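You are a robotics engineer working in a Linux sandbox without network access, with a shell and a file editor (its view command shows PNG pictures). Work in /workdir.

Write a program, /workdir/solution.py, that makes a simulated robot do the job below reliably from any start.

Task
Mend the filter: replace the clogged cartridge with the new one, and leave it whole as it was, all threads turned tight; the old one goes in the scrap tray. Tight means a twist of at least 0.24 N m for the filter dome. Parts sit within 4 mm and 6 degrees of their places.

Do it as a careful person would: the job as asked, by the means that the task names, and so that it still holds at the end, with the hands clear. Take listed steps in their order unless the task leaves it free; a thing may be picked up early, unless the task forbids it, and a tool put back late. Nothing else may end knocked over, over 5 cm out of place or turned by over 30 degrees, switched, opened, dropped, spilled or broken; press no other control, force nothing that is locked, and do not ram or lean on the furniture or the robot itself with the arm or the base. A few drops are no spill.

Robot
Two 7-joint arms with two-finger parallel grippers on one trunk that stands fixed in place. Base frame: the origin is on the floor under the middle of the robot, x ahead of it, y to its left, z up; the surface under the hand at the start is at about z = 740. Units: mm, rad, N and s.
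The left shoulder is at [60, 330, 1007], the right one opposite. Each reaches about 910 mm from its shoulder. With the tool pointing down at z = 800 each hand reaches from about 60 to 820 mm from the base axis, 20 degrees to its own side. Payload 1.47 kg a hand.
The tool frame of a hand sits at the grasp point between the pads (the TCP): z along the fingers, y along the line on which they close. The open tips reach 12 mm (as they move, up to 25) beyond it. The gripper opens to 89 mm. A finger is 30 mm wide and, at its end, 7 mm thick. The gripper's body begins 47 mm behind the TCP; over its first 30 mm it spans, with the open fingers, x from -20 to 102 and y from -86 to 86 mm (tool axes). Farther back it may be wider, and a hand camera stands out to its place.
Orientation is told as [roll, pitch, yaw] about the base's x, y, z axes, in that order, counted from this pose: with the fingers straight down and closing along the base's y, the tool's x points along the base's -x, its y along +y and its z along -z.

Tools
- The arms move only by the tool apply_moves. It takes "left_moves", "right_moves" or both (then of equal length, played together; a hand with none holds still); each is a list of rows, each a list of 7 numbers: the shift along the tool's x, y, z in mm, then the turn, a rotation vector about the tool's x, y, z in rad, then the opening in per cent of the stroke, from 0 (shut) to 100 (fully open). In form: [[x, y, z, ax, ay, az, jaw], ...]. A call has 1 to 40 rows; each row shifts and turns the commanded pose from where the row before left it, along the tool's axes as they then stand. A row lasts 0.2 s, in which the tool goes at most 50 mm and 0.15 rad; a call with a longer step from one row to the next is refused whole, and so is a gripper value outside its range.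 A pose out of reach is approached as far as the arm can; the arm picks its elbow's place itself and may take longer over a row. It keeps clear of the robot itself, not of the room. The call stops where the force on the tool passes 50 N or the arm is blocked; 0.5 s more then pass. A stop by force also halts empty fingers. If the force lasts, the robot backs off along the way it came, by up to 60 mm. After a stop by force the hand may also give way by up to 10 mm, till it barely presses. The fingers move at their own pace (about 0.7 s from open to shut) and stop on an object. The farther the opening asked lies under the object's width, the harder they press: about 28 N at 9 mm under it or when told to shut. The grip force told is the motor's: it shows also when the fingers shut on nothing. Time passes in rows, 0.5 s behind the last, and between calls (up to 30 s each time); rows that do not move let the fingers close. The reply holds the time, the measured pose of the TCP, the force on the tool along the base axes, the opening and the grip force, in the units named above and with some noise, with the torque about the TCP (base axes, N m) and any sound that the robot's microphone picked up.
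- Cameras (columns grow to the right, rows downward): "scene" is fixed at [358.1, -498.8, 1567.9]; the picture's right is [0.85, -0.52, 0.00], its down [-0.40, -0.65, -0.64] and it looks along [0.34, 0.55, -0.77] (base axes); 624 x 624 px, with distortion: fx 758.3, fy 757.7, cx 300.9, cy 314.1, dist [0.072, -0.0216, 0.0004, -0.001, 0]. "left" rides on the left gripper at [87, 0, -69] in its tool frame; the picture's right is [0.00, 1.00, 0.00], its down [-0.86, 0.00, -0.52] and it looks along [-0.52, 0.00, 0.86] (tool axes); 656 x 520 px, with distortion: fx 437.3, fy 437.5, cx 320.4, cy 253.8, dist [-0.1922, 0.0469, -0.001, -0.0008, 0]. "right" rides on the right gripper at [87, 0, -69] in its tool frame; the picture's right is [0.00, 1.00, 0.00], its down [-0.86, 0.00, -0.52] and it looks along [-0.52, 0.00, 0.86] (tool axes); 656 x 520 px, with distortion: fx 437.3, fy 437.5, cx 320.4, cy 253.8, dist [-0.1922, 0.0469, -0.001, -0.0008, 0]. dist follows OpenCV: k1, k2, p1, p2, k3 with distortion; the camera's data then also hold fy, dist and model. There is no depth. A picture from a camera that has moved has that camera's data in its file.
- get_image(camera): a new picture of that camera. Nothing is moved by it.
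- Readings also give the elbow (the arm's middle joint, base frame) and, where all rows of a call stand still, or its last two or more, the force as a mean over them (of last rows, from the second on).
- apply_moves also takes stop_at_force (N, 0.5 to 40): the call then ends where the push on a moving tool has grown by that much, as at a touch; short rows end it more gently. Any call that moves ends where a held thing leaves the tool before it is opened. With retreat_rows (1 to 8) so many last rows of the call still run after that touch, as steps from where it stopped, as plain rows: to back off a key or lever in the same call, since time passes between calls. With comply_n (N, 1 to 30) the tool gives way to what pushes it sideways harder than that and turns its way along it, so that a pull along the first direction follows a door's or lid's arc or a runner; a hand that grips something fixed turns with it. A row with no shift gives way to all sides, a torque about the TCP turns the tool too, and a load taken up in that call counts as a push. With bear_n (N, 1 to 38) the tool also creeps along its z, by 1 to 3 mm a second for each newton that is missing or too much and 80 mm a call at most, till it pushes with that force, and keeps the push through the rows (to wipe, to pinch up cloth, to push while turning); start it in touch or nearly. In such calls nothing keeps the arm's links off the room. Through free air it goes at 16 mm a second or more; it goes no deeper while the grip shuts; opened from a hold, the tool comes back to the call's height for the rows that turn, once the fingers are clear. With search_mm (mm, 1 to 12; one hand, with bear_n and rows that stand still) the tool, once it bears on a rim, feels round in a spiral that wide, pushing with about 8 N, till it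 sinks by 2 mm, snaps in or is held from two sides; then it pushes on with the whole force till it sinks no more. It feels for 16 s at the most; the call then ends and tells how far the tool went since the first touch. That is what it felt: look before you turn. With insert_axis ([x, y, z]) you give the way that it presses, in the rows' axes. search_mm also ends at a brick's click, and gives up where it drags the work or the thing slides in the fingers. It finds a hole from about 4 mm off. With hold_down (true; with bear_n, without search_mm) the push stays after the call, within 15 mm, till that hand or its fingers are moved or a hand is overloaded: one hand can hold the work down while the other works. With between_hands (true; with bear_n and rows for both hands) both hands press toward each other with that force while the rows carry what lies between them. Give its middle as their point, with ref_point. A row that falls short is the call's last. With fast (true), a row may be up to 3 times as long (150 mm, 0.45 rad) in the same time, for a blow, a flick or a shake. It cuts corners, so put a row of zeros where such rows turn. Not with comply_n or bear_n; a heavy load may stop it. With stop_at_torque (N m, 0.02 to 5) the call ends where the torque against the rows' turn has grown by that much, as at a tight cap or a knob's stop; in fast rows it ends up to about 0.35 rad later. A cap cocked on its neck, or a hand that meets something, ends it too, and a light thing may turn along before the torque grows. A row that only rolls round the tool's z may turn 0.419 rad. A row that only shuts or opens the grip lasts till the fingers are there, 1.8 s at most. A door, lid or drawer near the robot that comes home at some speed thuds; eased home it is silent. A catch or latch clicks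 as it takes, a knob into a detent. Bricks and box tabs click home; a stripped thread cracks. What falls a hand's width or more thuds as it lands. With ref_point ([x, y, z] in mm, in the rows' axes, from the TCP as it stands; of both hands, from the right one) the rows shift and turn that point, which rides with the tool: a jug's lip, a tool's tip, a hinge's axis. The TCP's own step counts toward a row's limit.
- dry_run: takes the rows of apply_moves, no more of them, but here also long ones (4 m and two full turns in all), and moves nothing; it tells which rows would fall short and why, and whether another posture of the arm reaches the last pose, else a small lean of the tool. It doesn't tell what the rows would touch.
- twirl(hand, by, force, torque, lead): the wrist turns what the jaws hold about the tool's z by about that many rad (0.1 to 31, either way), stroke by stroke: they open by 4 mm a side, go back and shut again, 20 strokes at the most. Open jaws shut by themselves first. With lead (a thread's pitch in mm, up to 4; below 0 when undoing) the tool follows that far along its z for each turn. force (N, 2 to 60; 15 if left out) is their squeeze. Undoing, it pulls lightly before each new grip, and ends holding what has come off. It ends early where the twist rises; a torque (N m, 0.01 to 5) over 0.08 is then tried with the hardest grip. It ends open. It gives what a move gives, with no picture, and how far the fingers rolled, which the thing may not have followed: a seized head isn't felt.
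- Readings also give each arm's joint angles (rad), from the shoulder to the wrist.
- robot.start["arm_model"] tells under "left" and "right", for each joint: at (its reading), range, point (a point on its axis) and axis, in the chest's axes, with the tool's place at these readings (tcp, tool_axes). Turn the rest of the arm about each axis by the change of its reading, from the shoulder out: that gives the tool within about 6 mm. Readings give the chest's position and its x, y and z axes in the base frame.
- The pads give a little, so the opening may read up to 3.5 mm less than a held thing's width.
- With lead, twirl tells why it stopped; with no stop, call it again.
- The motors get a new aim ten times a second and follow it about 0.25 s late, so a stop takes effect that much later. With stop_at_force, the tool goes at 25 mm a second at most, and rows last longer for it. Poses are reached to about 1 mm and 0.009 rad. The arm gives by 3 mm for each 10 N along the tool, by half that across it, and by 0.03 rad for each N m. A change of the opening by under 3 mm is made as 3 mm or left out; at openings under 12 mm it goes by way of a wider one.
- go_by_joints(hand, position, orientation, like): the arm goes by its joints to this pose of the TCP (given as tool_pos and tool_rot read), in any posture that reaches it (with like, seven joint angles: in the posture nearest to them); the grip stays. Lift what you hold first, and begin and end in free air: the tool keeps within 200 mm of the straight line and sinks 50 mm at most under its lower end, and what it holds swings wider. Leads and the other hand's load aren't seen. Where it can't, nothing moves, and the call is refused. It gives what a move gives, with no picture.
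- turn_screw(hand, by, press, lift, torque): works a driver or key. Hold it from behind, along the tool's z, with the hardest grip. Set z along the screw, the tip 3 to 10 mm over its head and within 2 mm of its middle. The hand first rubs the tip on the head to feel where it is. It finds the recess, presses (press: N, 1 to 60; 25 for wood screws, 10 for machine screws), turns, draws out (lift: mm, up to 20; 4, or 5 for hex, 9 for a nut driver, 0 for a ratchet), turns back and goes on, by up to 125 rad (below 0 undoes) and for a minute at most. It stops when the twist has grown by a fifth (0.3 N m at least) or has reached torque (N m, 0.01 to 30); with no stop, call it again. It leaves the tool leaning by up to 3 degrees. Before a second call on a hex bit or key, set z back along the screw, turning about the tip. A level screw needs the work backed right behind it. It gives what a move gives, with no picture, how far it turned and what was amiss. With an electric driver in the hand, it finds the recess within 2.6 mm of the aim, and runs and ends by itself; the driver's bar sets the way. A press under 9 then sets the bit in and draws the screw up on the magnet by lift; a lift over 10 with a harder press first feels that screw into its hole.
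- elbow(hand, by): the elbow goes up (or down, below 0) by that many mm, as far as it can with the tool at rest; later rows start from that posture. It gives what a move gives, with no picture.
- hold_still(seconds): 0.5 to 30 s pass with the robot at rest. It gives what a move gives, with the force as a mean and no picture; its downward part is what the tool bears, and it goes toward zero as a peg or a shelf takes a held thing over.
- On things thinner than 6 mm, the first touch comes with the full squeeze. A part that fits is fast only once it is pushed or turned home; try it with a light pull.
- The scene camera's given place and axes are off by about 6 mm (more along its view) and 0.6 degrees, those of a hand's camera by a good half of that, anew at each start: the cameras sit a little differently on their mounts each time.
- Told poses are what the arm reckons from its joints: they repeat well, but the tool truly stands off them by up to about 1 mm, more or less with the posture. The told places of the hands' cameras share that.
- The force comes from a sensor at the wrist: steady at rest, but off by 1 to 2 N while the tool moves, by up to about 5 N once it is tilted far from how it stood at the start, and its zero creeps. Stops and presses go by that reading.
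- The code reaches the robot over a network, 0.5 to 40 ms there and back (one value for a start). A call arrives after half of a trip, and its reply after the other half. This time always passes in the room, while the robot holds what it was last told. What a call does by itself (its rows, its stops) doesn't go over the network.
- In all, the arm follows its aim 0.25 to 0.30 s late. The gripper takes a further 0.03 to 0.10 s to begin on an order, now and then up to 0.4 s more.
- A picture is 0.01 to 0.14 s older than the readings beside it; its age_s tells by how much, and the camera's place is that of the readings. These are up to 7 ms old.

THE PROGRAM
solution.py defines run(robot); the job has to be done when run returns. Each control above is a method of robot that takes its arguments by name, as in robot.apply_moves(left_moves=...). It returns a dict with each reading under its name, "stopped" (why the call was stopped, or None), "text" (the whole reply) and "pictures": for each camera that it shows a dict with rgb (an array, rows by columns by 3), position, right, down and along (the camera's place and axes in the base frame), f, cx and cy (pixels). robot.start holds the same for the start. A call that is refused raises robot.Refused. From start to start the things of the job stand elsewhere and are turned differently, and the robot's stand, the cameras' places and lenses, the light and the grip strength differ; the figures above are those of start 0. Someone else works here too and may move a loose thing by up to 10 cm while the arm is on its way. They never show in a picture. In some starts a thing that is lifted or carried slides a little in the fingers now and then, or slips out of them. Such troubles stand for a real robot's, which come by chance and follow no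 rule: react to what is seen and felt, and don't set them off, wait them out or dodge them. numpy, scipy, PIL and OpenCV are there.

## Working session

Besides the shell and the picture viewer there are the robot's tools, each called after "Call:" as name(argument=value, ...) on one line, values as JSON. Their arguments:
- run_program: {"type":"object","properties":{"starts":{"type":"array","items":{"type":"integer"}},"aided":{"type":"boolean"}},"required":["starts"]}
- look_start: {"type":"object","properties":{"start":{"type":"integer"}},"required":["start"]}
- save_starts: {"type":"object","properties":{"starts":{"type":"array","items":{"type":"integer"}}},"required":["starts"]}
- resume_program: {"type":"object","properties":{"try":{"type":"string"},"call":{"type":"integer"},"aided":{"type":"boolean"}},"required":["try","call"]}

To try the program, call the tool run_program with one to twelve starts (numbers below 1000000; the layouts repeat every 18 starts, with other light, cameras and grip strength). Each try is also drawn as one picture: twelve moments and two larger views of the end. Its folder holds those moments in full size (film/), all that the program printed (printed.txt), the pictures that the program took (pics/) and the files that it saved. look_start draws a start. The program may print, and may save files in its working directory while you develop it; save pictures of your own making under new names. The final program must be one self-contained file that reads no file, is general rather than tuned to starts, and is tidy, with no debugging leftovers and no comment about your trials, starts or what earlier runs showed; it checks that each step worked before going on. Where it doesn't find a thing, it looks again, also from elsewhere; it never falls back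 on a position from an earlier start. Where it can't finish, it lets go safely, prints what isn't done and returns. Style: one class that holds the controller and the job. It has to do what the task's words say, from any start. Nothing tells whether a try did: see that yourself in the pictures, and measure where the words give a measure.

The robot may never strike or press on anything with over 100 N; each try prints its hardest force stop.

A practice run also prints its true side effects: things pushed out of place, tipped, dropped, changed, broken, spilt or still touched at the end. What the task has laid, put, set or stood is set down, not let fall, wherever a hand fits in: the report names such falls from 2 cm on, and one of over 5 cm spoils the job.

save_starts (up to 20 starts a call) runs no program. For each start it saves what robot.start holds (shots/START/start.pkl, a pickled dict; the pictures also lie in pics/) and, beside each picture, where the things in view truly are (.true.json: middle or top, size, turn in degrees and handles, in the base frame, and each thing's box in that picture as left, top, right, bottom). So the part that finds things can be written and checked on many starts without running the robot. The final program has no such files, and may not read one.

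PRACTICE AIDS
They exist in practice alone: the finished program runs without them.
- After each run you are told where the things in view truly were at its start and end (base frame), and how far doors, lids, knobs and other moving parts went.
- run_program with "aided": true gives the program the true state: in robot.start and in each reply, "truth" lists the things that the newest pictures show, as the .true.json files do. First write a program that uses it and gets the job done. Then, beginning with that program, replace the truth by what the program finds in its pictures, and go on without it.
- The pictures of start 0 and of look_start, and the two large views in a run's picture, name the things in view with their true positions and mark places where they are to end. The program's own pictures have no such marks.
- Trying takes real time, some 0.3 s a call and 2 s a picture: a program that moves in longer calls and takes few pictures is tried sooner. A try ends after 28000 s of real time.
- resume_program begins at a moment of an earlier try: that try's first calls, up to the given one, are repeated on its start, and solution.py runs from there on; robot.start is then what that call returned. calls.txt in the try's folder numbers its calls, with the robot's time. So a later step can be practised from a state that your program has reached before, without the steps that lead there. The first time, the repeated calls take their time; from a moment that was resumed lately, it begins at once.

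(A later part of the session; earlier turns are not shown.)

View /workdir/v/a.png

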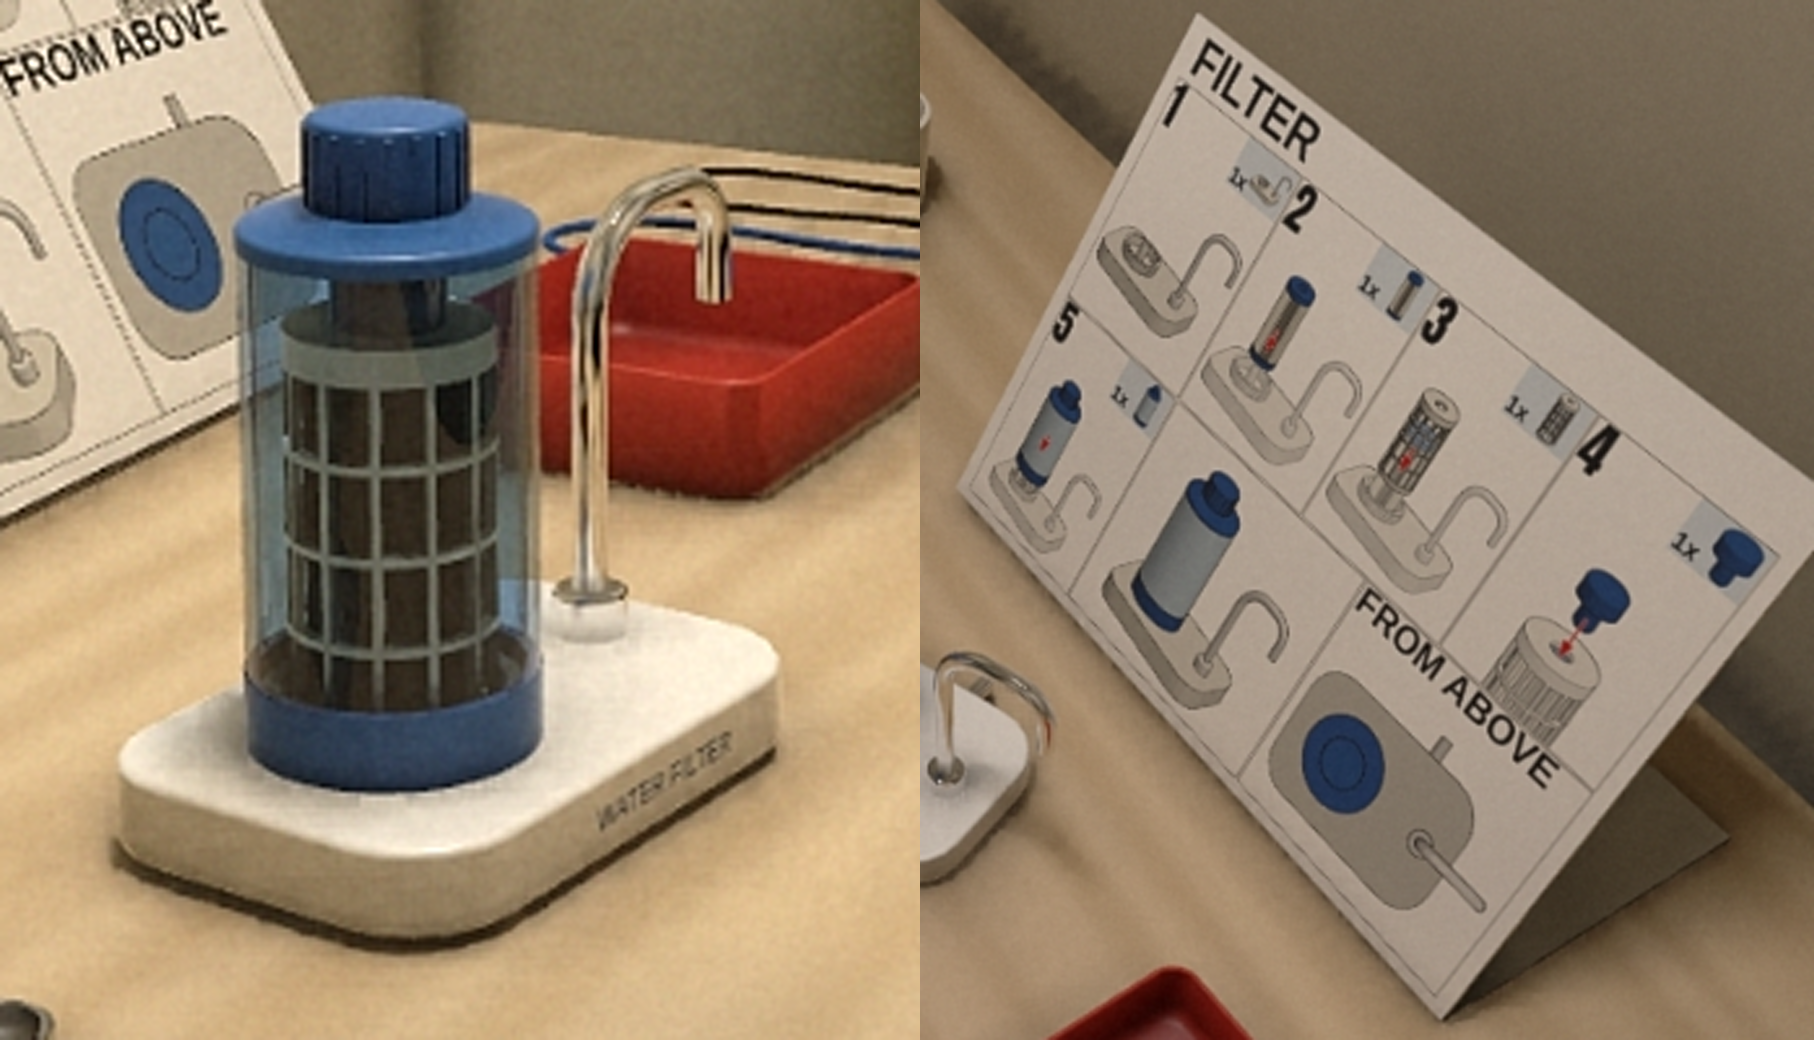

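```bash
cd /workdir; mkdir -p dev; cat > dev/kin.py <<'EOF'
import numpy as np, pickle
from scipy.spatial.transform import Rotation as Rot
from scipy.optimize import least_squares
R0=np.diag([-1.,1,-1])
def rot(yaw=0,pitch=0,roll=0): return Rot.from_euler('xyz',[roll,pitch,yaw]).as_matrix()@R0
class Arm:
    def __init__(s,start,h):
        m=start['arm_model'][h]
        s.at=np.array(m['at']); s.rng=np.array(m['range']); s.pt=np.array(m['point'])+start['chest position']; s.ax=np.array(m['axis'],float)
        s.ax/=np.linalg.norm(s.ax,axis=1)[:,None]
        s.tcp=np.array(m['tcp'])+start['chest position']; s.R=np.array(m['tool_axes']).T
    def fk(s,q):
        R=np.eye(3); t=np.zeros(3)
        Rs=Rot.from_rotvec(s.ax*(q-s.at)[:,None]).as_matrix()
        for i in range(7):
            t=t+R@(s.pt[i]-Rs[i]@s.pt[i]); R=R@Rs[i]
        return R@s.tcp+t, R@s.R
    def ik(s,p,R,q0):
        def f(q):
            a,b=s.fk(q)
            return np.r_[a-p,300*Rot.from_matrix(b@R.T).as_rotvec(),0.05*(q-q0)]
        r=least_squares(f,np.clip(q0,s.rng[:,0]+1e-3,s.rng[:,1]-1e-3),bounds=s.rng.T)
        return r.x,np.linalg.norm(r.fun[:6])
if __name__=='__main__':
    st=pickle.load(open('shots/0/start.pkl','rb'))
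    a=Arm(st,'left')
    for pitch in [0,-0.2,-0.4]:
      for z in [780,860,905,960,1030,1060]:
        lo,hi=500,900
        for _ in range(9):
            m=(lo+hi)/2
            q,e=a.ik(np.array([60+m*np.cos(-.4),330+m*np.sin(-.4),z]),rot(-.4+0.,pitch),np.array([.4,-1.2,0,.8,0,1.2,-2.9]))
            if e<.5: lo=m;qq=q
            else: hi=m
        print(pitch,z,round(lo),qq.round(2))
EOF
python3 dev/kin.py
python3 -c "
import json,pickle,numpy as np
for i in range(18):
    T={}
    for c in ['scene','left','right']:
        for t in json.load(open(f'shots/{i}/pics/000_{c}.true.json'))['things']: T[t['name']]=t
    d=lambda n,y:int(np.hypot(*(np.array(T[n].get('centre',T[n].get('top'))[:2])-[60,y])))
    print(i,'dome L/R',d('filter dome',330),d('filter dome',-330),'new',d('new cartridge',330),d('new cartridge',-330),'scrap',d('scrap',330),d('scrap',-330))
"
```

```text
0 780 724 [ 0.31  1.38  0.45  0.4  -0.45  1.4  -3.05]
0 860 717 [ 0.31  1.26  0.48  0.4  -0.45  1.52 -3.05]
0 905 709 [ 0.31  1.19  0.48  0.4  -0.45  1.59 -3.05]
0 960 693 [ 0.3   1.09  0.47  0.42 -0.42  1.67 -3.05]
0 1030 666 [ 0.3   0.98  0.49  0.4  -0.42  1.8  -3.05]
0 1060 652 [ 0.29  0.93  0.49  0.4  -0.41  1.85 -3.05]
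-0.2 780 772 [ 0.31  1.39  0.39  0.44 -0.41  1.15 -3.05]
-0.2 860 767 [ 0.31  1.29  0.46  0.4  -0.45  1.29 -3.05]
-0.2 905 760 [ 0.31  1.22  0.47  0.4  -0.46  1.36 -3.05]
-0.2 960 747 [ 0.3   1.13  0.49  0.4  -0.45  1.45 -3.05]
-0.2 1030 723 [ 0.3   1.02  0.5   0.4  -0.45  1.56 -3.05]
-0.2 1060 709 [ 0.29  0.96  0.49  0.42 -0.42  1.61 -3.05]
-0.4 780 814 [ 0.33  1.45  0.37  0.4  -0.41  0.92 -3.05]
-0.4 860 812 [ 0.32  1.31  0.37  0.44 -0.4   1.02 -3.05]
-0.4 905 808 [ 0.32  1.26  0.43  0.4  -0.44  1.12 -3.05]
-0.4 960 797 [ 0.31  1.17  0.45  0.41 -0.44  1.2  -3.05]
-0.4 1030 777 [ 0.3   1.07  0.48  0.4  -0.46  1.32 -3.05]
-0.4 1060 765 [ 0.3   1.02  0.49  0.4  -0.46  1.37 -3.05]
0 dome L/R 607 691 new 605 835 scrap 788 570
1 dome L/R 583 509 new 528 726 scrap 936 588
2 dome L/R 573 705 new 612 886 scrap 875 675
3 dome L/R 544 637 new 512 800 scrap 814 517
4 dome L/R 682 738 new 658 909 scrap 832 588
5 dome L/R 658 763 new 587 905 scrap 804 576
6 dome L/R 575 653 new 558 797 scrap 808 543
7 dome L/R 624 604 new 570 872 scrap 812 513
8 dome L/R 625 621 new 615 864 scrap 844 568
9 dome L/R 683 870 new 605 945 scrap 785 624
10 dome L/R 570 646 new 551 808 scrap 830 592
11 dome L/R 601 602 new 544 799 scrap 788 506
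12 dome L/R 519 605 new 557 864 scrap 817 566
13 dome L/R 653 800 new 523 891 scrap 739 596
14 dome L/R 662 767 new 638 890 scrap 866 669
15 dome L/R 675 705 new 633 827 scrap 897 668
16 dome L/R 614 594 new 559 841 scrap 803 506
17 dome L/R 602 577 new 530 767 scrap 776 550
```

```bash
cd /workdir; cat > dev/base.py <<'EOF'
import numpy as np, cv2, pickle
from scipy.spatial.transform import Rotation as Rot
R0=np.diag([-1.,1,-1])
def rot(yaw=0,pitch=0,roll=0): return Rot.from_euler('xyz',[roll,pitch,yaw]).as_matrix()@R0
class B:
    def __init__(s,robot):
        s.r=robot; s.last=robot.start; s.truth={}; s.jaw={h:min(100,robot.start[h+'_finger_gap']/.888) for h in('left','right')}; s.take(robot.start); s.n=0
    def take(s,rep):
        if 'left_tool_pos' in rep: s.last=rep
        for t in rep.get('truth',[]) or []: s.truth[t['name']]=t
        return rep
    def pose(s,h):
        r=s.last[h+'_tool_rot']; return np.array(s.last[h+'_tool_pos'],float),rot(r[2],r[1],r[0])
    def show(s,h,tag=''):
        l=s.last
        print(tag,'t',l['t'],l[h+'_tool_pos'],l[h+'_tool_rot'],'F',l[h+'_wrist_force'],'T',l[h+'_ft_torque'],'gap',l[h+'_finger_gap'],l[h+'_grasp_force'],'q',np.round(l[h+'_joint angles'],2).tolist(),l['stopped'])
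    def extra(s):
        print('   >>',[x for x in s.last['text'].split('\n') if not x.startswith(('left_','right_','chest','t:'))])
    def rows(s,h,p,R,step,jaw,turn=0.14):
        p0,Ra=s.pose(h)
        if R is None: R=Ra
        rv=Rot.from_matrix(Ra.T@R).as_rotvec(); d=np.array(p,float)-p0
        n=int(max(1,np.ceil(np.linalg.norm(d)/step),np.ceil(np.linalg.norm(rv)/turn)))
        out=[];Rc=Ra
        for i in range(n):
            out.append([*(Rc.T@d/n),*(rv/n),jaw]); Rc=Rc@Rot.from_rotvec(rv/n).as_matrix()
        return [[float(v) for v in r] for r in out]
    def move(s,h,p,R=None,step=40,jaw=None,tag='',**kw):
        if jaw is not None: s.jaw[h]=jaw
        rows=s.rows(h,p,R,step,s.jaw[h])
        for i in range(0,len(rows),40):
            s.take(s.r.apply_moves(**{h+'_moves':rows[i:i+40]},**kw))
            if s.last['stopped']: break
        s.show(h,tag); return s.last
    def grip(s,h,jaw,tag='grip',**kw):
        s.jaw[h]=jaw
        s.take(s.r.apply_moves(**{h+'_moves':[[0,0,0,0,0,0,jaw]]*3},**kw)); s.show(h,tag)
    def pic(s,c):
        rep=s.take(s.r.get_image(camera=c)); return rep['pictures'][c]
    def T(s,n):
        t=s.truth[n]; return np.array(t.get('centre',t.get('top')),float)
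EOF
cat > dev/e1.py <<'EOF'
def run(robot):
    b=B(robot); h='left'
    c=b.T('filter dome'); x,y=c[:2]
    b.move(h,[x-60,y,1000],rot(0),tag='view'); print(b.last.keys(), b.last['pictures'].keys())
    b.pic(h)
    b.move(h,[x,y,960],rot(0),tag='above'); b.pic(h)
    b.move(h,[x,y,960],rot(1.2),tag='above'); b.pic(h)
    b.move(h,[x,y,915],rot(1.2),step=15,jaw=65,tag='down'); b.pic(h)
    b.grip(h,0); b.pic('scene'); b.pic(h)
    b.take(robot.twirl(hand=h,by=-3.0,force=30,torque=0.8,lead=-3)); b.show(h,'twirl'); b.extra()
    b.pic('scene'); print(b.truth['filter dome'],b.truth['water filter'])
    b.take(robot.twirl(hand=h,by=-10.0,force=20,torque=0.8,lead=-3)); b.show(h,'twirl'); b.extra()
    b.pic('scene'); print(b.truth['filter dome'],b.truth['water filter'])
EOF
cat dev/base.py dev/e1.py > solution.py
```

```text
(no output)
```

Call:
run_program(starts=[0], aided=true)

```text
start 0: the program ran to its end; ended at 69 s after 15 calls; force stops 0; side effects: none; picture: runs/002_start0/film.png
truly, at the start (base frame, mm): water filter middle [640.0, 42.0, 810.0], turned -69.0 degrees; new cartridge middle [660.0, 252.0, 794.0], turned 88.0 degrees; cartridge cage middle [615.0, 82.0, 816.0], turned -69.0 degrees; sealing stopper middle [615.0, 82.0, 865.0], turned -69.0 degrees; filter dome middle [615.0, 82.0, 841.0], turned -69.0 degrees; clogged cartridge middle [615.0, 82.0, 814.0], turned -69.0 degrees; scrap top [621.0, -224.0, 744.0], turned -87.0 degrees; steel dish middle [660.0, 252.0, 745.0], turned -92.0 degrees
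truly, at the end (base frame, mm): water filter middle [640.0, 43.0, 810.0], turned -68.0 degrees; new cartridge middle [660.0, 252.0, 794.0], turned 88.0 degrees; cartridge cage middle [615.0, 82.0, 816.0], turned -68.0 degrees; filter dome middle [615.0, 82.0, 849.0], turned -44.0 degrees; clogged cartridge middle [615.0, 82.0, 814.0], turned -68.0 degrees; scrap top [621.0, -224.0, 744.0], turned -87.0 degrees; steel dish middle [660.0, 252.0, 745.0], turned -92.0 degrees; filter leaflet middle [869.0, -10.0, 873.0], turned -88.0 degrees; scrap tray middle [621.0, -224.0, 760.0], turned -87.0 degrees
view t 2.4 [554.5, 82.0, 1001.5] [-0.002, -0.002, 0.0] F [0.3, 0.0, -0.3] T [0.0, 0.04, 0.0] gap 88.8 0.0 q [0.69, 0.27, -0.26, 1.61, 0.07, 1.27, -2.72] None
dict_keys(['stopped', 'text', 't', 'left_tool_pos', 'left_tool_rot', 'left_wrist_force', 'left_ft_torque', 'left_finger_gap', 'left_grasp_force', 'left_joint angles', 'left_elbow', 'right_tool_pos', 'right_tool_rot', 'right_wrist_force', 'right_ft_torque', 'right_finger_gap', 'right_grasp_force', 'right_joint angles', 'right_elbow', "left joints allow a turn about the tool's z of", 'chest position', 'chest axes', 'truth', 'pictures']) dict_keys([])
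above t 3.5 [615.0, 82.4, 959.0] [0.0, 0.002, 0.0] F [0.2, 0.1, -0.5] T [-0.01, 0.02, 0.0] gap 88.8 0.0 q [0.6, 0.49, -0.24, 1.41, 0.12, 1.25, -2.79] None
above t 6.6 [615.9, 82.1, 958.8] [0.0, -0.002, 1.202] F [-0.1, 0.2, 0.0] T [-0.02, -0.01, 0.0] gap 88.8 0.0 q [0.75, 0.52, -0.44, 1.4, 0.22, 1.26, -1.65] None
down t 7.8 [614.8, 82.1, 915.3] [0.0, 0.0, 1.202] F [0.0, 0.1, 0.0] T [-0.01, -0.01, 0.0] gap 58.1 0.1 q [0.74, 0.55, -0.42, 1.5, 0.24, 1.15, -1.66] None
grip t 9.3 [615.5, 82.0, 920.3] [-0.003, 0.0, 1.195] F [0.0, 1.0, 6.8] T [0.05, 0.19, 0.0] gap 37.6 27.8 q [0.74, 0.54, -0.42, 1.49, 0.23, 1.16, -1.66] None
twirl t 20.5 [616.3, 83.1, 922.3] [0.0, 0.002, -2.082] F [-0.1, -0.1, -0.2] T [0.02, -0.02, 0.0] gap 56.8 0.1 q [1.02, 0.66, -0.83, 1.46, 0.5, 1.24, 1.19] None
   >> ['fingers rolled: -3.002', 'strokes: 2']
{'name': 'filter dome', 'centre': [615.0, 82.0, 843.0], 'size': [72.0, 72.0, 153.0], 'yaw': 104.0, 'tilt': 0, 'foot_top_z': [766.0, 919.0]} {'name': 'water filter', 'centre': [640.0, 42.0, 810.0], 'size': [202.0, 127.0, 141.0], 'yaw': -69.0, 'tilt': 0, 'foot_top_z': [740.0, 881.0]}
twirl t 68.9 [615.8, 82.7, 928.8] [-0.006, -0.007, -1.506] F [0.0, -0.1, -0.6] T [0.03, 0.0, 0.0] gap 56.8 0.1 q [0.79, 0.55, -0.5, 1.46, 0.28, 1.2, 1.88] None
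   >> ['fingers rolled: -10.001', 'strokes: 5']
{'name': 'filter dome', 'centre': [615.0, 82.0, 849.0], 'size': [72.0, 72.0, 153.0], 'yaw': -44.0, 'tilt': 0, 'foot_top_z': [773.0, 926.0]} {'name': 'water filter', 'centre': [640.0, 43.0, 810.0], 'size': [202.0, 127.0, 141.0], 'yaw': -68.0, 'tilt': 0, 'foot_top_z': [740.0, 881.0]}
```

```bash
cd /workdir; ls runs/002_start0 runs/002_start0/pics; cat runs/002_start0/calls.txt | cut -c1-200; cat > dev/mont.py <<'EOF'
import sys,cv2,numpy as np
# mont.py out cols scale files...
out,cols,sc=sys.argv[1],int(sys.argv[2]),float(sys.argv[3])
ims=[]
for f in sys.argv[4:]:
    im=cv2.imread(f); im=cv2.resize(im,None,fx=sc,fy=sc,interpolation=cv2.INTER_AREA if sc<1 else cv2.INTER_CUBIC)
    cv2.putText(im,f.split('/')[-1][:-4],(4,14),0,.5,(0,255,255),1); ims.append(im)
H=max(i.shape[0] for i in ims);W=max(i.shape[1] for i in ims)
rows=(len(ims)+cols-1)//cols
M=np.zeros((rows*H,cols*W,3),np.uint8)
for k,i in enumerate(ims): M[k//cols*H:k//cols*H+i.shape[0],k%cols*W:k%cols*W+i.shape[1]]=i
cv2.imwrite(out,M)
EOF
python3 dev/mont.py v/a.png 3 0.9 $(ls runs/002_start0/pics/*.png | grep -v 000_ | head -6)
```

```text
runs/002_start0:
calls.txt
film
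film.png
pics
printed.txt
solution.py

runs/002_start0/pics:
000_left.json
000_left.png
000_right.json
000_right.png
000_scene.json
000_scene.png
002_left.json
002_left.png
004_left.json
004_left.png
007_left.json
007_left.png
009_left.json
009_left.png
011_scene.json
011_scene.png
012_left.json
012_left.png
015_scene.json
015_scene.png
018_scene.json
018_scene.png
1 2.4 s apply_moves
2 2.4 s get_image
3 3.5 s apply_moves
4 3.5 s get_image
5 6.6 s apply_moves
6 6.6 s get_image
7 7.8 s apply_moves
8 7.8 s get_image
9 9.3 s apply_moves
10 9.3 s get_image
11 9.4 s get_image
12 20.5 s twirl
13 20.5 s get_image
14 68.9 s twirl
15 68.9 s get_image
```

View /workdir/v/a.png

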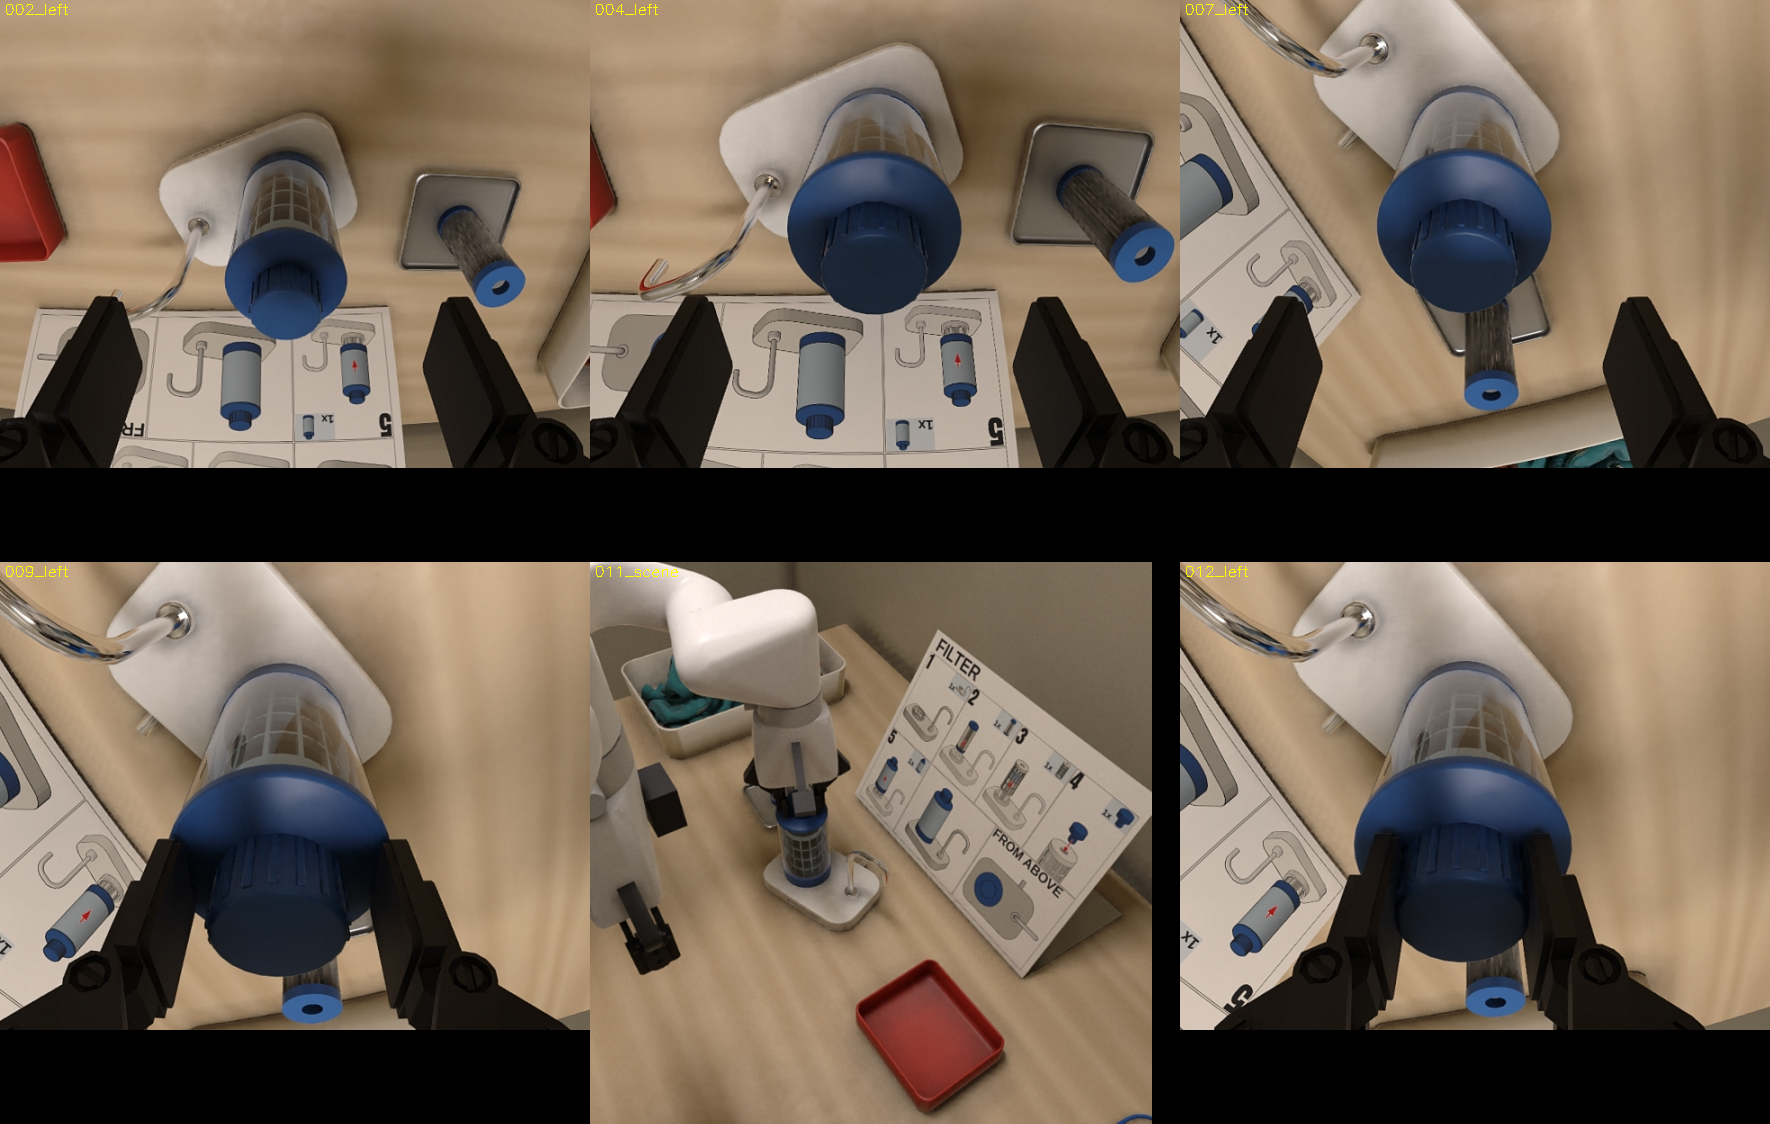

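```bash
cd /workdir; cat > dev/e2.py <<'EOF'
def run(robot):
    b=B(robot); h='left'
    print(b.last["left joints allow a turn about the tool's z of"] if "left joints allow a turn about the tool's z of" in b.last else b.last.keys())
    b.take(robot.twirl(hand=h,by=-10.0,force=20,torque=0.8,lead=-4)); b.show(h,'twirl'); b.extra()
    print(b.last['text'])
    b.pic('scene'); print(b.truth['filter dome'],b.truth['water filter'])
    b.grip(h,0)
    p,R=b.pose(h)
    b.move(h,p+[0,0,10],step=5,stop_at_force=10,tag='pull')
    b.pic('scene'); print(b.truth['filter dome'],b.truth['water filter'])
    if b.truth['water filter']['foot_top_z'][0]>741: return
    b.move(h,p+[0,0,130],step=10,tag='lift')
    b.pic('scene');b.pic(h)
    b.move(h,[480,230,p[2]+130],rot(0),step=25,tag='carry')
    b.move(h,[480,230,910],rot(0),step=25,tag='lower')
    b.move(h,[480,230,885],rot(0),step=3,stop_at_force=4,tag='touch')
    b.grip(h,70)
    b.move(h,[480,230,960],rot(0),step=25,jaw=100,tag='up')
    b.move(h,[615,82,930],rot(0),step=25,tag='view'); b.pic(h); b.pic('scene')
    print(b.truth)
EOF
cat dev/base.py dev/e2.py > solution.py
```

```text
(no output)
```

Call:
resume_program(try="002_start0", call=14, aided=true)

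```text
start 0: the program ran to its end; ended at 103 s after 16 calls; force stops 0; side effects: none; picture: runs/003_start0/film.png
truly, at the start (base frame, mm): water filter middle [640.0, 42.0, 810.0], turned -69.0 degrees; new cartridge middle [660.0, 252.0, 794.0], turned 88.0 degrees; cartridge cage middle [615.0, 82.0, 816.0], turned -69.0 degrees; sealing stopper middle [615.0, 82.0, 865.0], turned -69.0 degrees; filter dome middle [615.0, 82.0, 841.0], turned -69.0 degrees; clogged cartridge middle [615.0, 82.0, 814.0], turned -69.0 degrees; scrap top [621.0, -224.0, 744.0], turned -87.0 degrees; steel dish middle [660.0, 252.0, 745.0], turned -92.0 degrees
truly, at the end (base frame, mm): water filter middle [640.0, 43.0, 810.0], turned -68.0 degrees; new cartridge middle [660.0, 252.0, 794.0], turned 88.0 degrees; cartridge cage middle [615.0, 82.0, 816.0], turned -68.0 degrees; sealing stopper middle [615.0, 83.0, 865.0], turned -68.0 degrees; filter dome middle [480.0, 230.0, 817.0], turned -137.0 degrees; clogged cartridge middle [615.0, 82.0, 814.0], turned -68.0 degrees; scrap top [621.0, -224.0, 744.0], turned -87.0 degrees; steel dish middle [660.0, 252.0, 745.0], turned -92.0 degrees; filter leaflet middle [869.0, -10.0, 873.0], turned -88.0 degrees; scrap tray middle [621.0, -224.0, 760.0], turned -87.0 degrees
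-0.002, -0.002] F [-0.3, -0.2, -0.6] T [0.03, -0.05, 0.0] gap 61.7 0.0 q [1.76, 0.69, -1.69, 2.24, 0.77, 1.13, 2.79] None
up t 100.5 [479.2, 230.0, 959.9] [0.002, -0.002, -0.002] F [-0.3, -0.2, -0.6] T [0.03, -0.04, 0.0] gap 88.8 0.0 q [1.84, 0.7, -1.85, 2.15, 0.7, 1.3, 2.83] None
view t 102.9 [616.9, 83.0, 930.2] [0.004, 0.002, 0.0] F [-0.1, 0.0, -0.4] T [0.01, -0.02, -0.01] gap 88.8 0.0 q [1.23, 1.0, -1.37, 1.39, 0.97, 1.5, 3.06] None
{'water filter': {'name': 'water filter', 'centre': [640.0, 43.0, 810.0], 'size': [202.0, 127.0, 141.0], 'yaw': -68.0, 'tilt': 0, 'foot_top_z': [740.0, 881.0]}, 'new cartridge': {'name': 'new cartridge', 'centre': [660.0, 252.0, 794.0], 'size': [42.0, 40.0, 100.0], 'yaw': 88.0, 'tilt': 0, 'foot_top_z': [744.0, 844.0]}, 'cartridge cage': {'name': 'cartridge cage', 'centre': [615.0, 82.0, 816.0], 'size': [51.0, 51.0, 101.0], 'yaw': -68.0, 'tilt': 0, 'foot_top_z': [766.0, 867.0]}, 'sealing stopper': {'name': 'sealing stopper', 'centre': [615.0, 83.0, 865.0], 'size': [28.0, 28.0, 28.0], 'yaw': -68.0, 'tilt': 0, 'foot_top_z': [851.0, 879.0]}, 'filter dome': {'name': 'filter dome', 'centre': [480.0, 230.0, 817.0], 'size': [72.0, 72.0, 153.0], 'yaw': -137.0, 'tilt': 0, 'foot_top_z': [740.0, 893.0]}, 'clogged cartridge': {'name': 'clogged cartridge', 'centre': [615.0, 82.0, 814.0], 'size': [42.0, 40.0, 100.0], 'yaw': -68.0, 'tilt': 0, 'foot_top_z': [764.0, 864.0]}, 'scrap': {'name': 'scrap', 'top': [621.0, -224.0, 744.0], 'size': [144.0, 124.0], 'yaw': -87.0}, 'steel dish': {'name': 'steel dish', 'centre': [660.0, 252.0, 745.0], 'size': [110.0, 110.0, 10.0], 'yaw': -92.0, 'tilt': 0, 'foot_top_z': [740.0, 750.0]}, 'filter leaflet': {'name': 'filter leaflet', 'centre': [869.0, -10.0, 873.0], 'size': [420.0, 193.0, 265.0], 'yaw': -88.0, 'tilt': 0, 'foot_top_z':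 [740.0, 1005.0]}, 'scrap tray': {'name': 'scrap tray', 'centre': [621.0, -224.0, 760.0], 'size': [150.0, 130.0, 40.0], 'yaw': -87.0, 'tilt': 0, 'foot_top_z': [740.0, 780.0]}, 'teal t-shirt': {'name': 'teal t-shirt', 'centre': [630.0, 533.0, 781.0], 'corners': [[548.0, 610.0, 759.0], [592.0, 450.0, 749.0], [698.0, 440.0, 753.0], [630.0, 638.0, 748.0]], 'top_z': 870.0, 'own_corners': [[694.0, 533.0, 746.0], [633.0, 530.0, 746.0], [595.0, 627.0, 746.0], [680.0, 452.0, 746.0]], 'lies_open': 0.18, 'neck': [555.0, 562.0, 751.0]}, 'washing tub': {'name': 'washing tub', 'centre': [715.0, 540.0, 777.0], 'size': [370.0, 230.0, 75.0], 'yaw': 0.0, 'tilt': 0, 'foot_top_z': [740.0, 815.0]}}
```

```bash
cd /workdir; cut -c1-260 runs/003_start0/printed.txt | grep -v '^right_\|^chest'; ls runs/003_start0/pics/*.png; python3 dev/mont.py v/a.png 3 0.9 $(ls runs/003_start0/pics/*.png | tail -6)
```

```text
dict_keys(['stopped', 'text', 't', 'left_tool_pos', 'left_tool_rot', 'left_wrist_force', 'left_mean force', 'left_ft_torque', 'left_finger_gap', 'left_grasp_force', 'left_joint angles', 'left_elbow', 'right_tool_pos', 'right_tool_rot', 'right_wrist_force', 'ri
twirl t 86.8 [615.4, 83.5, 935.4] [-0.004, -0.005, -0.461] F [0.0, 0.0, -1.5] T [0.01, -0.01, -0.01] gap 37.6 27.9 q [0.86, 0.56, -0.59, 1.46, 0.32, 1.21, 2.91] it has come off its thread and is still held
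   >> ['fingers rolled: -4.189', 'strokes: 2', 'stopped: it has come off its thread and is still held']
t: 86.8
left_tool_pos: [615.4, 83.5, 935.4]
left_tool_rot: [-0.004, -0.005, -0.461]
left_wrist_force: [0.0, 0.0, -1.5]
left_ft_torque: [0.01, -0.01, -0.01]
left_finger_gap: 37.6
left_grasp_force: 27.9
left_joint angles: [0.855, 0.56, -0.586, 1.463, 0.323, 1.211, 2.908]
left_elbow: [208.0, 203.9, 1232.1]
fingers rolled: -4.189
strokes: 2
stopped: it has come off its thread and is still held
{'name': 'filter dome', 'centre': [616.0, 83.0, 856.0], 'size': [72.0, 72.0, 153.0], 'yaw': -164.0, 'tilt': 0, 'foot_top_z': [779.0, 933.0]} {'name': 'water filter', 'centre': [640.0, 43.0, 810.0], 'size': [202.0, 127.0, 141.0], 'yaw': -68.0, 'tilt': 0, 'foot_
grip t 88.0 [615.3, 83.5, 935.2] [-0.004, -0.005, -0.461] F [0.0, 0.0, -1.6] T [0.0, -0.01, -0.01] gap 37.6 27.9 q [0.86, 0.56, -0.59, 1.46, 0.32, 1.21, 2.91] None
pull t 88.9 [615.3, 83.4, 945.4] [-0.004, -0.005, -0.461] F [0.0, 0.0, -1.5] T [0.01, 0.01, 0.0] gap 37.6 28.1 q [0.85, 0.55, -0.59, 1.44, 0.32, 1.24, 2.91] None
{'name': 'filter dome', 'centre': [615.0, 83.0, 866.0], 'size': [72.0, 72.0, 153.0], 'yaw': -164.0, 'tilt': 0, 'foot_top_z': [789.0, 943.0]} {'name': 'water filter', 'centre': [640.0, 43.0, 810.0], 'size': [202.0, 127.0, 141.0], 'yaw': -68.0, 'tilt': 0, 'foot_
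lift t 91.9 [615.0, 83.9, 1065.4] [-0.004, -0.004, -0.461] F [0.0, 0.0, -1.8] T [0.01, -0.01, -0.01] gap 37.6 27.8 q [0.78, 0.56, -0.59, 1.08, 0.3, 1.58, 2.95] None
carry t 94.1 [479.6, 230.2, 1065.3] [-0.005, -0.002, -0.001] F [-0.1, -0.2, -1.7] T [0.04, -0.01, 0.0] gap 37.6 27.6 q [1.95, 0.54, -2.02, 1.91, 0.48, 1.49, 2.96] None
lower t 96.0 [479.6, 231.4, 909.9] [0.002, 0.0, 0.0] F [-0.2, -0.4, -1.9] T [0.06, -0.03, 0.0] gap 37.6 27.6 q [1.79, 0.69, -1.73, 2.23, 0.75, 1.17, 2.8] None
touch t 98.0 [480.3, 230.3, 895.6] [0.002, -0.002, -0.002] F [-0.6, -0.4, -0.2] T [0.01, -0.04, -0.01] gap 37.6 28.0 q [1.76, 0.69, -1.69, 2.24, 0.77, 1.13, 2.79] stopped in row 8 (left hand): the force on the tool changed by as much as was asked; the commande
grip t 99.4 [480.3, 230.3, 895.6] [0.002, -0.002, -0.002] F [-0.3, -0.2, -0.6] T [0.03, -0.05, 0.0] gap 61.7 0.0 q [1.76, 0.69, -1.69, 2.24, 0.77, 1.13, 2.79] None
up t 100.5 [479.2, 230.0, 959.9] [0.002, -0.002, -0.002] F [-0.3, -0.2, -0.6] T [0.03, -0.04, 0.0] gap 88.8 0.0 q [1.84, 0.7, -1.85, 2.15, 0.7, 1.3, 2.83] None
view t 102.9 [616.9, 83.0, 930.2] [0.004, 0.002, 0.0] F [-0.1, 0.0, -0.4] T [0.01, -0.02, -0.01] gap 88.8 0.0 q [1.23, 1.0, -1.37, 1.39, 0.97, 1.5, 3.06] None
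{'water filter': {'name': 'water filter', 'centre': [640.0, 43.0, 810.0], 'size': [202.0, 127.0, 141.0], 'yaw': -68.0, 'tilt': 0, 'foot_top_z': [740.0, 881.0]}, 'new cartridge': {'name': 'new cartridge', 'centre': [660.0, 252.0, 794.0], 'size': [42.0, 40.0, 10
runs/003_start0/pics/021_scene.png
runs/003_start0/pics/024_scene.png
runs/003_start0/pics/026_scene.png
runs/003_start0/pics/027_left.png
runs/003_start0/pics/035_left.png
runs/003_start0/pics/036_scene.png
```

View /workdir/v/a.png

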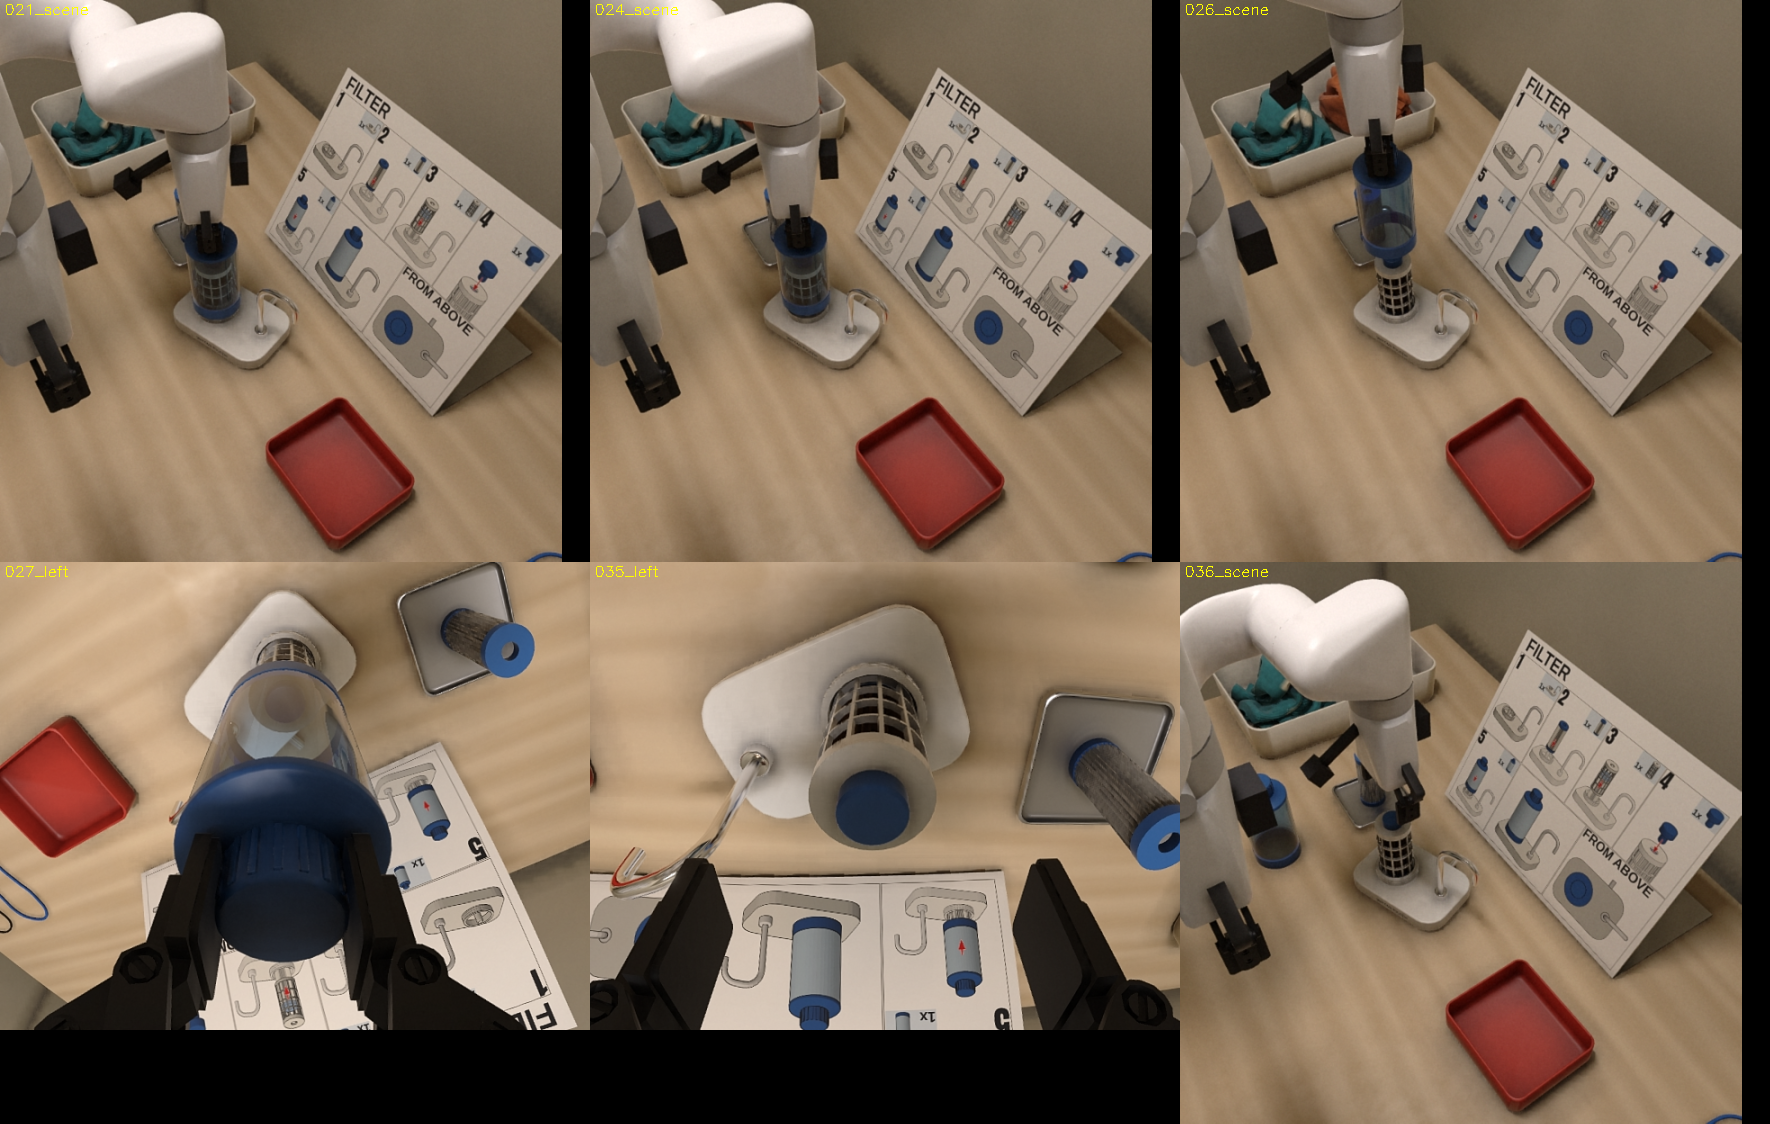

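```bash
cd /workdir; tail -3 runs/003_start0/calls.txt; cat >> dev/base.py <<'EOF'
    def tr(s,*names):
        for n in names:
            for k,t in s.truth.items():
                if n in k and 'centre' in t: print('    ',k,t['centre'],t.get('yaw'),t.get('tilt'),t.get('foot_top_z'))
    def spin(s,h,d):
        n=int(np.ceil(abs(d)/0.4))
        s.take(s.r.apply_moves(**{h+'_moves':[[0,0,0,0,0,-d/n,s.jaw[h]]]*n})); s.show(h,'spin')
    def still(s,h,tag='still',t=0.5):
        s.take(s.r.hold_still(seconds=t)); print(tag,s.last[h+'_mean force'],s.last[h+'_ft_torque'],s.last[h+'_tool_pos'])
EOF
cat > dev/e3.py <<'EOF'
def run(robot):
    b=B(robot); h='left'
    b.move(h,[615,82,950],rot(0),step=25)
    b.spin(h,-2*np.pi+0.3); R=rot(0.3)
    b.move(h,[615,82.5,925],R,step=25,jaw=50)
    b.move(h,[615,82.5,893],R,step=10,jaw=50); b.pic(h)
    b.still(h)
    b.grip(h,0); b.pic(h)
    for z in [894,895,896,898,900,903,906,910,915,930]:
        b.move(h,[615,82.5,z],R,step=3,tag='pull')
    b.pic(h); b.pic('scene'); b.tr('stopper','cage','clogged','water')
    b.move(h,[560,82.5,930],R,step=25); b.pic(h)
    b.move(h,[660,252,930],R,step=25); b.pic(h)
    b.move(h,[660,252,890],R,step=25); b.pic(h)
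    b.move(h,[660,252,865],R,step=2,stop_at_force=4,tag='in new'); b.pic(h); b.tr('stopper','new')
EOF
cat dev/base.py dev/e3.py > solution.py
```

```text
28 102.9 s apply_moves
29 102.9 s get_image
30 102.9 s get_image
```

Call:
resume_program(try="003_start0", call=29, aided=true)

```text
start 0: the program ran to its end; ended at 129 s after 28 calls; force stops 0; side effects: wf plug is still touched; picture: runs/004_start0/film.png
truly, at the start (base frame, mm): water filter middle [640.0, 42.0, 810.0], turned -69.0 degrees; new cartridge middle [660.0, 252.0, 794.0], turned 88.0 degrees; cartridge cage middle [615.0, 82.0, 816.0], turned -69.0 degrees; sealing stopper middle [615.0, 82.0, 865.0], turned -69.0 degrees; filter dome middle [615.0, 82.0, 841.0], turned -69.0 degrees; clogged cartridge middle [615.0, 82.0, 814.0], turned -69.0 degrees; scrap top [621.0, -224.0, 744.0], turned -87.0 degrees; steel dish middle [660.0, 252.0, 745.0], turned -92.0 degrees
truly, at the end (base frame, mm): water filter middle [640.0, 43.0, 810.0], turned -68.0 degrees; new cartridge middle [660.0, 252.0, 794.0], turned 88.0 degrees; cartridge cage middle [615.0, 82.0, 816.0], turned -68.0 degrees; sealing stopper middle [660.0, 252.0, 842.0], turned -68.0 degrees; filter dome middle [480.0, 230.0, 817.0], turned -137.0 degrees; clogged cartridge middle [615.0, 82.0, 814.0], turned -68.0 degrees; scrap top [621.0, -224.0, 744.0], turned -87.0 degrees; steel dish middle [660.0, 252.0, 745.0], turned -92.0 degrees; teal t-shirt middle [630.0, 533.0, 781.0], its own corners (two of the hem, then the upper outer ends) [[694.0, 533.0, 746.0], [633.0, 530.0, 746.0], [595.0, 627.0, 746.0], [680.0, 452.0, 746.0]], the middle of its top edge [555.0, 562.0, 751.0],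 18% lying open; washing tub middle [715.0, 540.0, 777.0], turned 0.0 degrees; filter leaflet middle [869.0, -10.0, 873.0], turned -88.0 degrees; orange t-shirt middle [796.0, 545.0, 783.0], its own corners (two of the hem, then the upper outer ends) [[816.0, 589.0, 746.0], [811.0, 523.0, 747.0], [820.0, 462.0, 746.0], [759.0, 610.0, 746.0]], the middle of its top edge [811.0, 499.0, 793.0], 16% lying open
59] None
pull t 114.7 [614.8, 82.1, 895.3] [0.004, -0.005, 0.304] F [0.0, -0.1, -0.5] T [0.01, -0.01, 0.0] gap 27.7 27.7 q [0.78, 0.57, -0.47, 1.52, 0.27, 1.11, -2.58] None
pull t 115.5 [615.3, 82.3, 898.6] [-0.004, 0.002, 0.304] F [0.0, -0.1, -0.5] T [0.04, -0.02, 0.0] gap 27.7 27.2 q [0.78, 0.57, -0.46, 1.52, 0.28, 1.12, -2.58] None
pull t 116.2 [614.7, 83.7, 899.5] [-0.004, 0.002, 0.295] F [0.3, -0.2, -0.5] T [0.01, -0.01, -0.01] gap 27.7 28.4 q [0.77, 0.56, -0.46, 1.52, 0.27, 1.12, -2.59] None
pull t 117.2 [615.2, 82.1, 903.1] [0.011, 0.002, 0.295] F [0.1, 0.1, -0.6] T [0.0, 0.01, -0.01] gap 27.7 27.9 q [0.78, 0.57, -0.46, 1.5, 0.26, 1.14, -2.58] None
pull t 117.9 [615.2, 82.1, 906.3] [-0.003, 0.002, 0.304] F [-0.1, -0.2, -0.8] T [0.04, -0.02, 0.0] gap 27.7 27.2 q [0.77, 0.56, -0.46, 1.51, 0.27, 1.14, -2.58] None
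pull t 118.8 [614.8, 82.3, 910.3] [-0.002, 0.002, 0.304] F [-0.1, -0.2, -0.7] T [0.04, -0.02, -0.01] gap 27.7 27.9 q [0.77, 0.56, -0.46, 1.5, 0.26, 1.14, -2.58] None
pull t 119.8 [615.3, 83.0, 915.0] [0.004, -0.003, 0.295] F [0.0, 0.0, -0.6] T [0.01, 0.0, 0.0] gap 27.7 27.4 q [0.78, 0.55, -0.46, 1.5, 0.26, 1.15, -2.58] None
pull t 121.5 [614.8, 82.3, 929.3] [-0.002, 0.004, 0.304] F [0.1, 0.1, -0.5] T [0.0, 0.01, 0.0] gap 27.7 28.2 q [0.77, 0.54, -0.46, 1.47, 0.25, 1.19, -2.57] None
     sealing stopper [614.0, 82.0, 901.0] -68.0 1 [887.0, 915.0]
     cartridge cage [615.0, 82.0, 816.0] -68.0 0 [766.0, 867.0]
     clogged cartridge [615.0, 82.0, 814.0] -68.0 0 [764.0, 864.0]
     water filter [640.0, 43.0, 810.0] -68.0 0 [740.0, 881.0]
 t 122.7 [559.6, 83.3, 930.1] [-0.002, -0.007, 0.298] F [0.1, 0.2, -0.6] T [-0.02, 0.01, -0.01] gap 27.7 28.0 q [0.9, 0.36, -0.51, 1.74, 0.19, 1.09, -2.51] None
 t 124.9 [659.6, 250.6, 930.8] [-0.004, -0.005, 0.297] F [0.2, -0.3, -0.5] T [0.04, 0.02, 0.0] gap 27.7 28.3 q [0.55, 0.54, -0.55, 1.49, 0.29, 1.18, -2.89] None
 t 125.8 [660.0, 253.1, 888.9] [0.007, 0.005, 0.307] F [0.1, 0.2, -0.6] T [-0.02, 0.01, -0.01] gap 27.7 27.7 q [0.53, 0.59, -0.52, 1.54, 0.31, 1.11, -2.89] None
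in new t 128.9 [660.2, 252.1, 870.5] [0.0, 0.0, 0.297] F [0.1, 0.2, -0.3] T [0.0, 0.03, 0.0] gap 27.7 27.8 q [0.52, 0.6, -0.5, 1.57, 0.32, 1.05, -2.91] stopped in row 12 (left hand): the force on the tool changed by as much as was asked; the commanded pose now lies on the row's line, as far along as the tool got
     sealing stopper [660.0, 252.0, 842.0] -68.0 0 [828.0, 856.0]
     new cartridge [660.0, 252.0, 794.0] 88.0 0 [744.0, 844.0]
```

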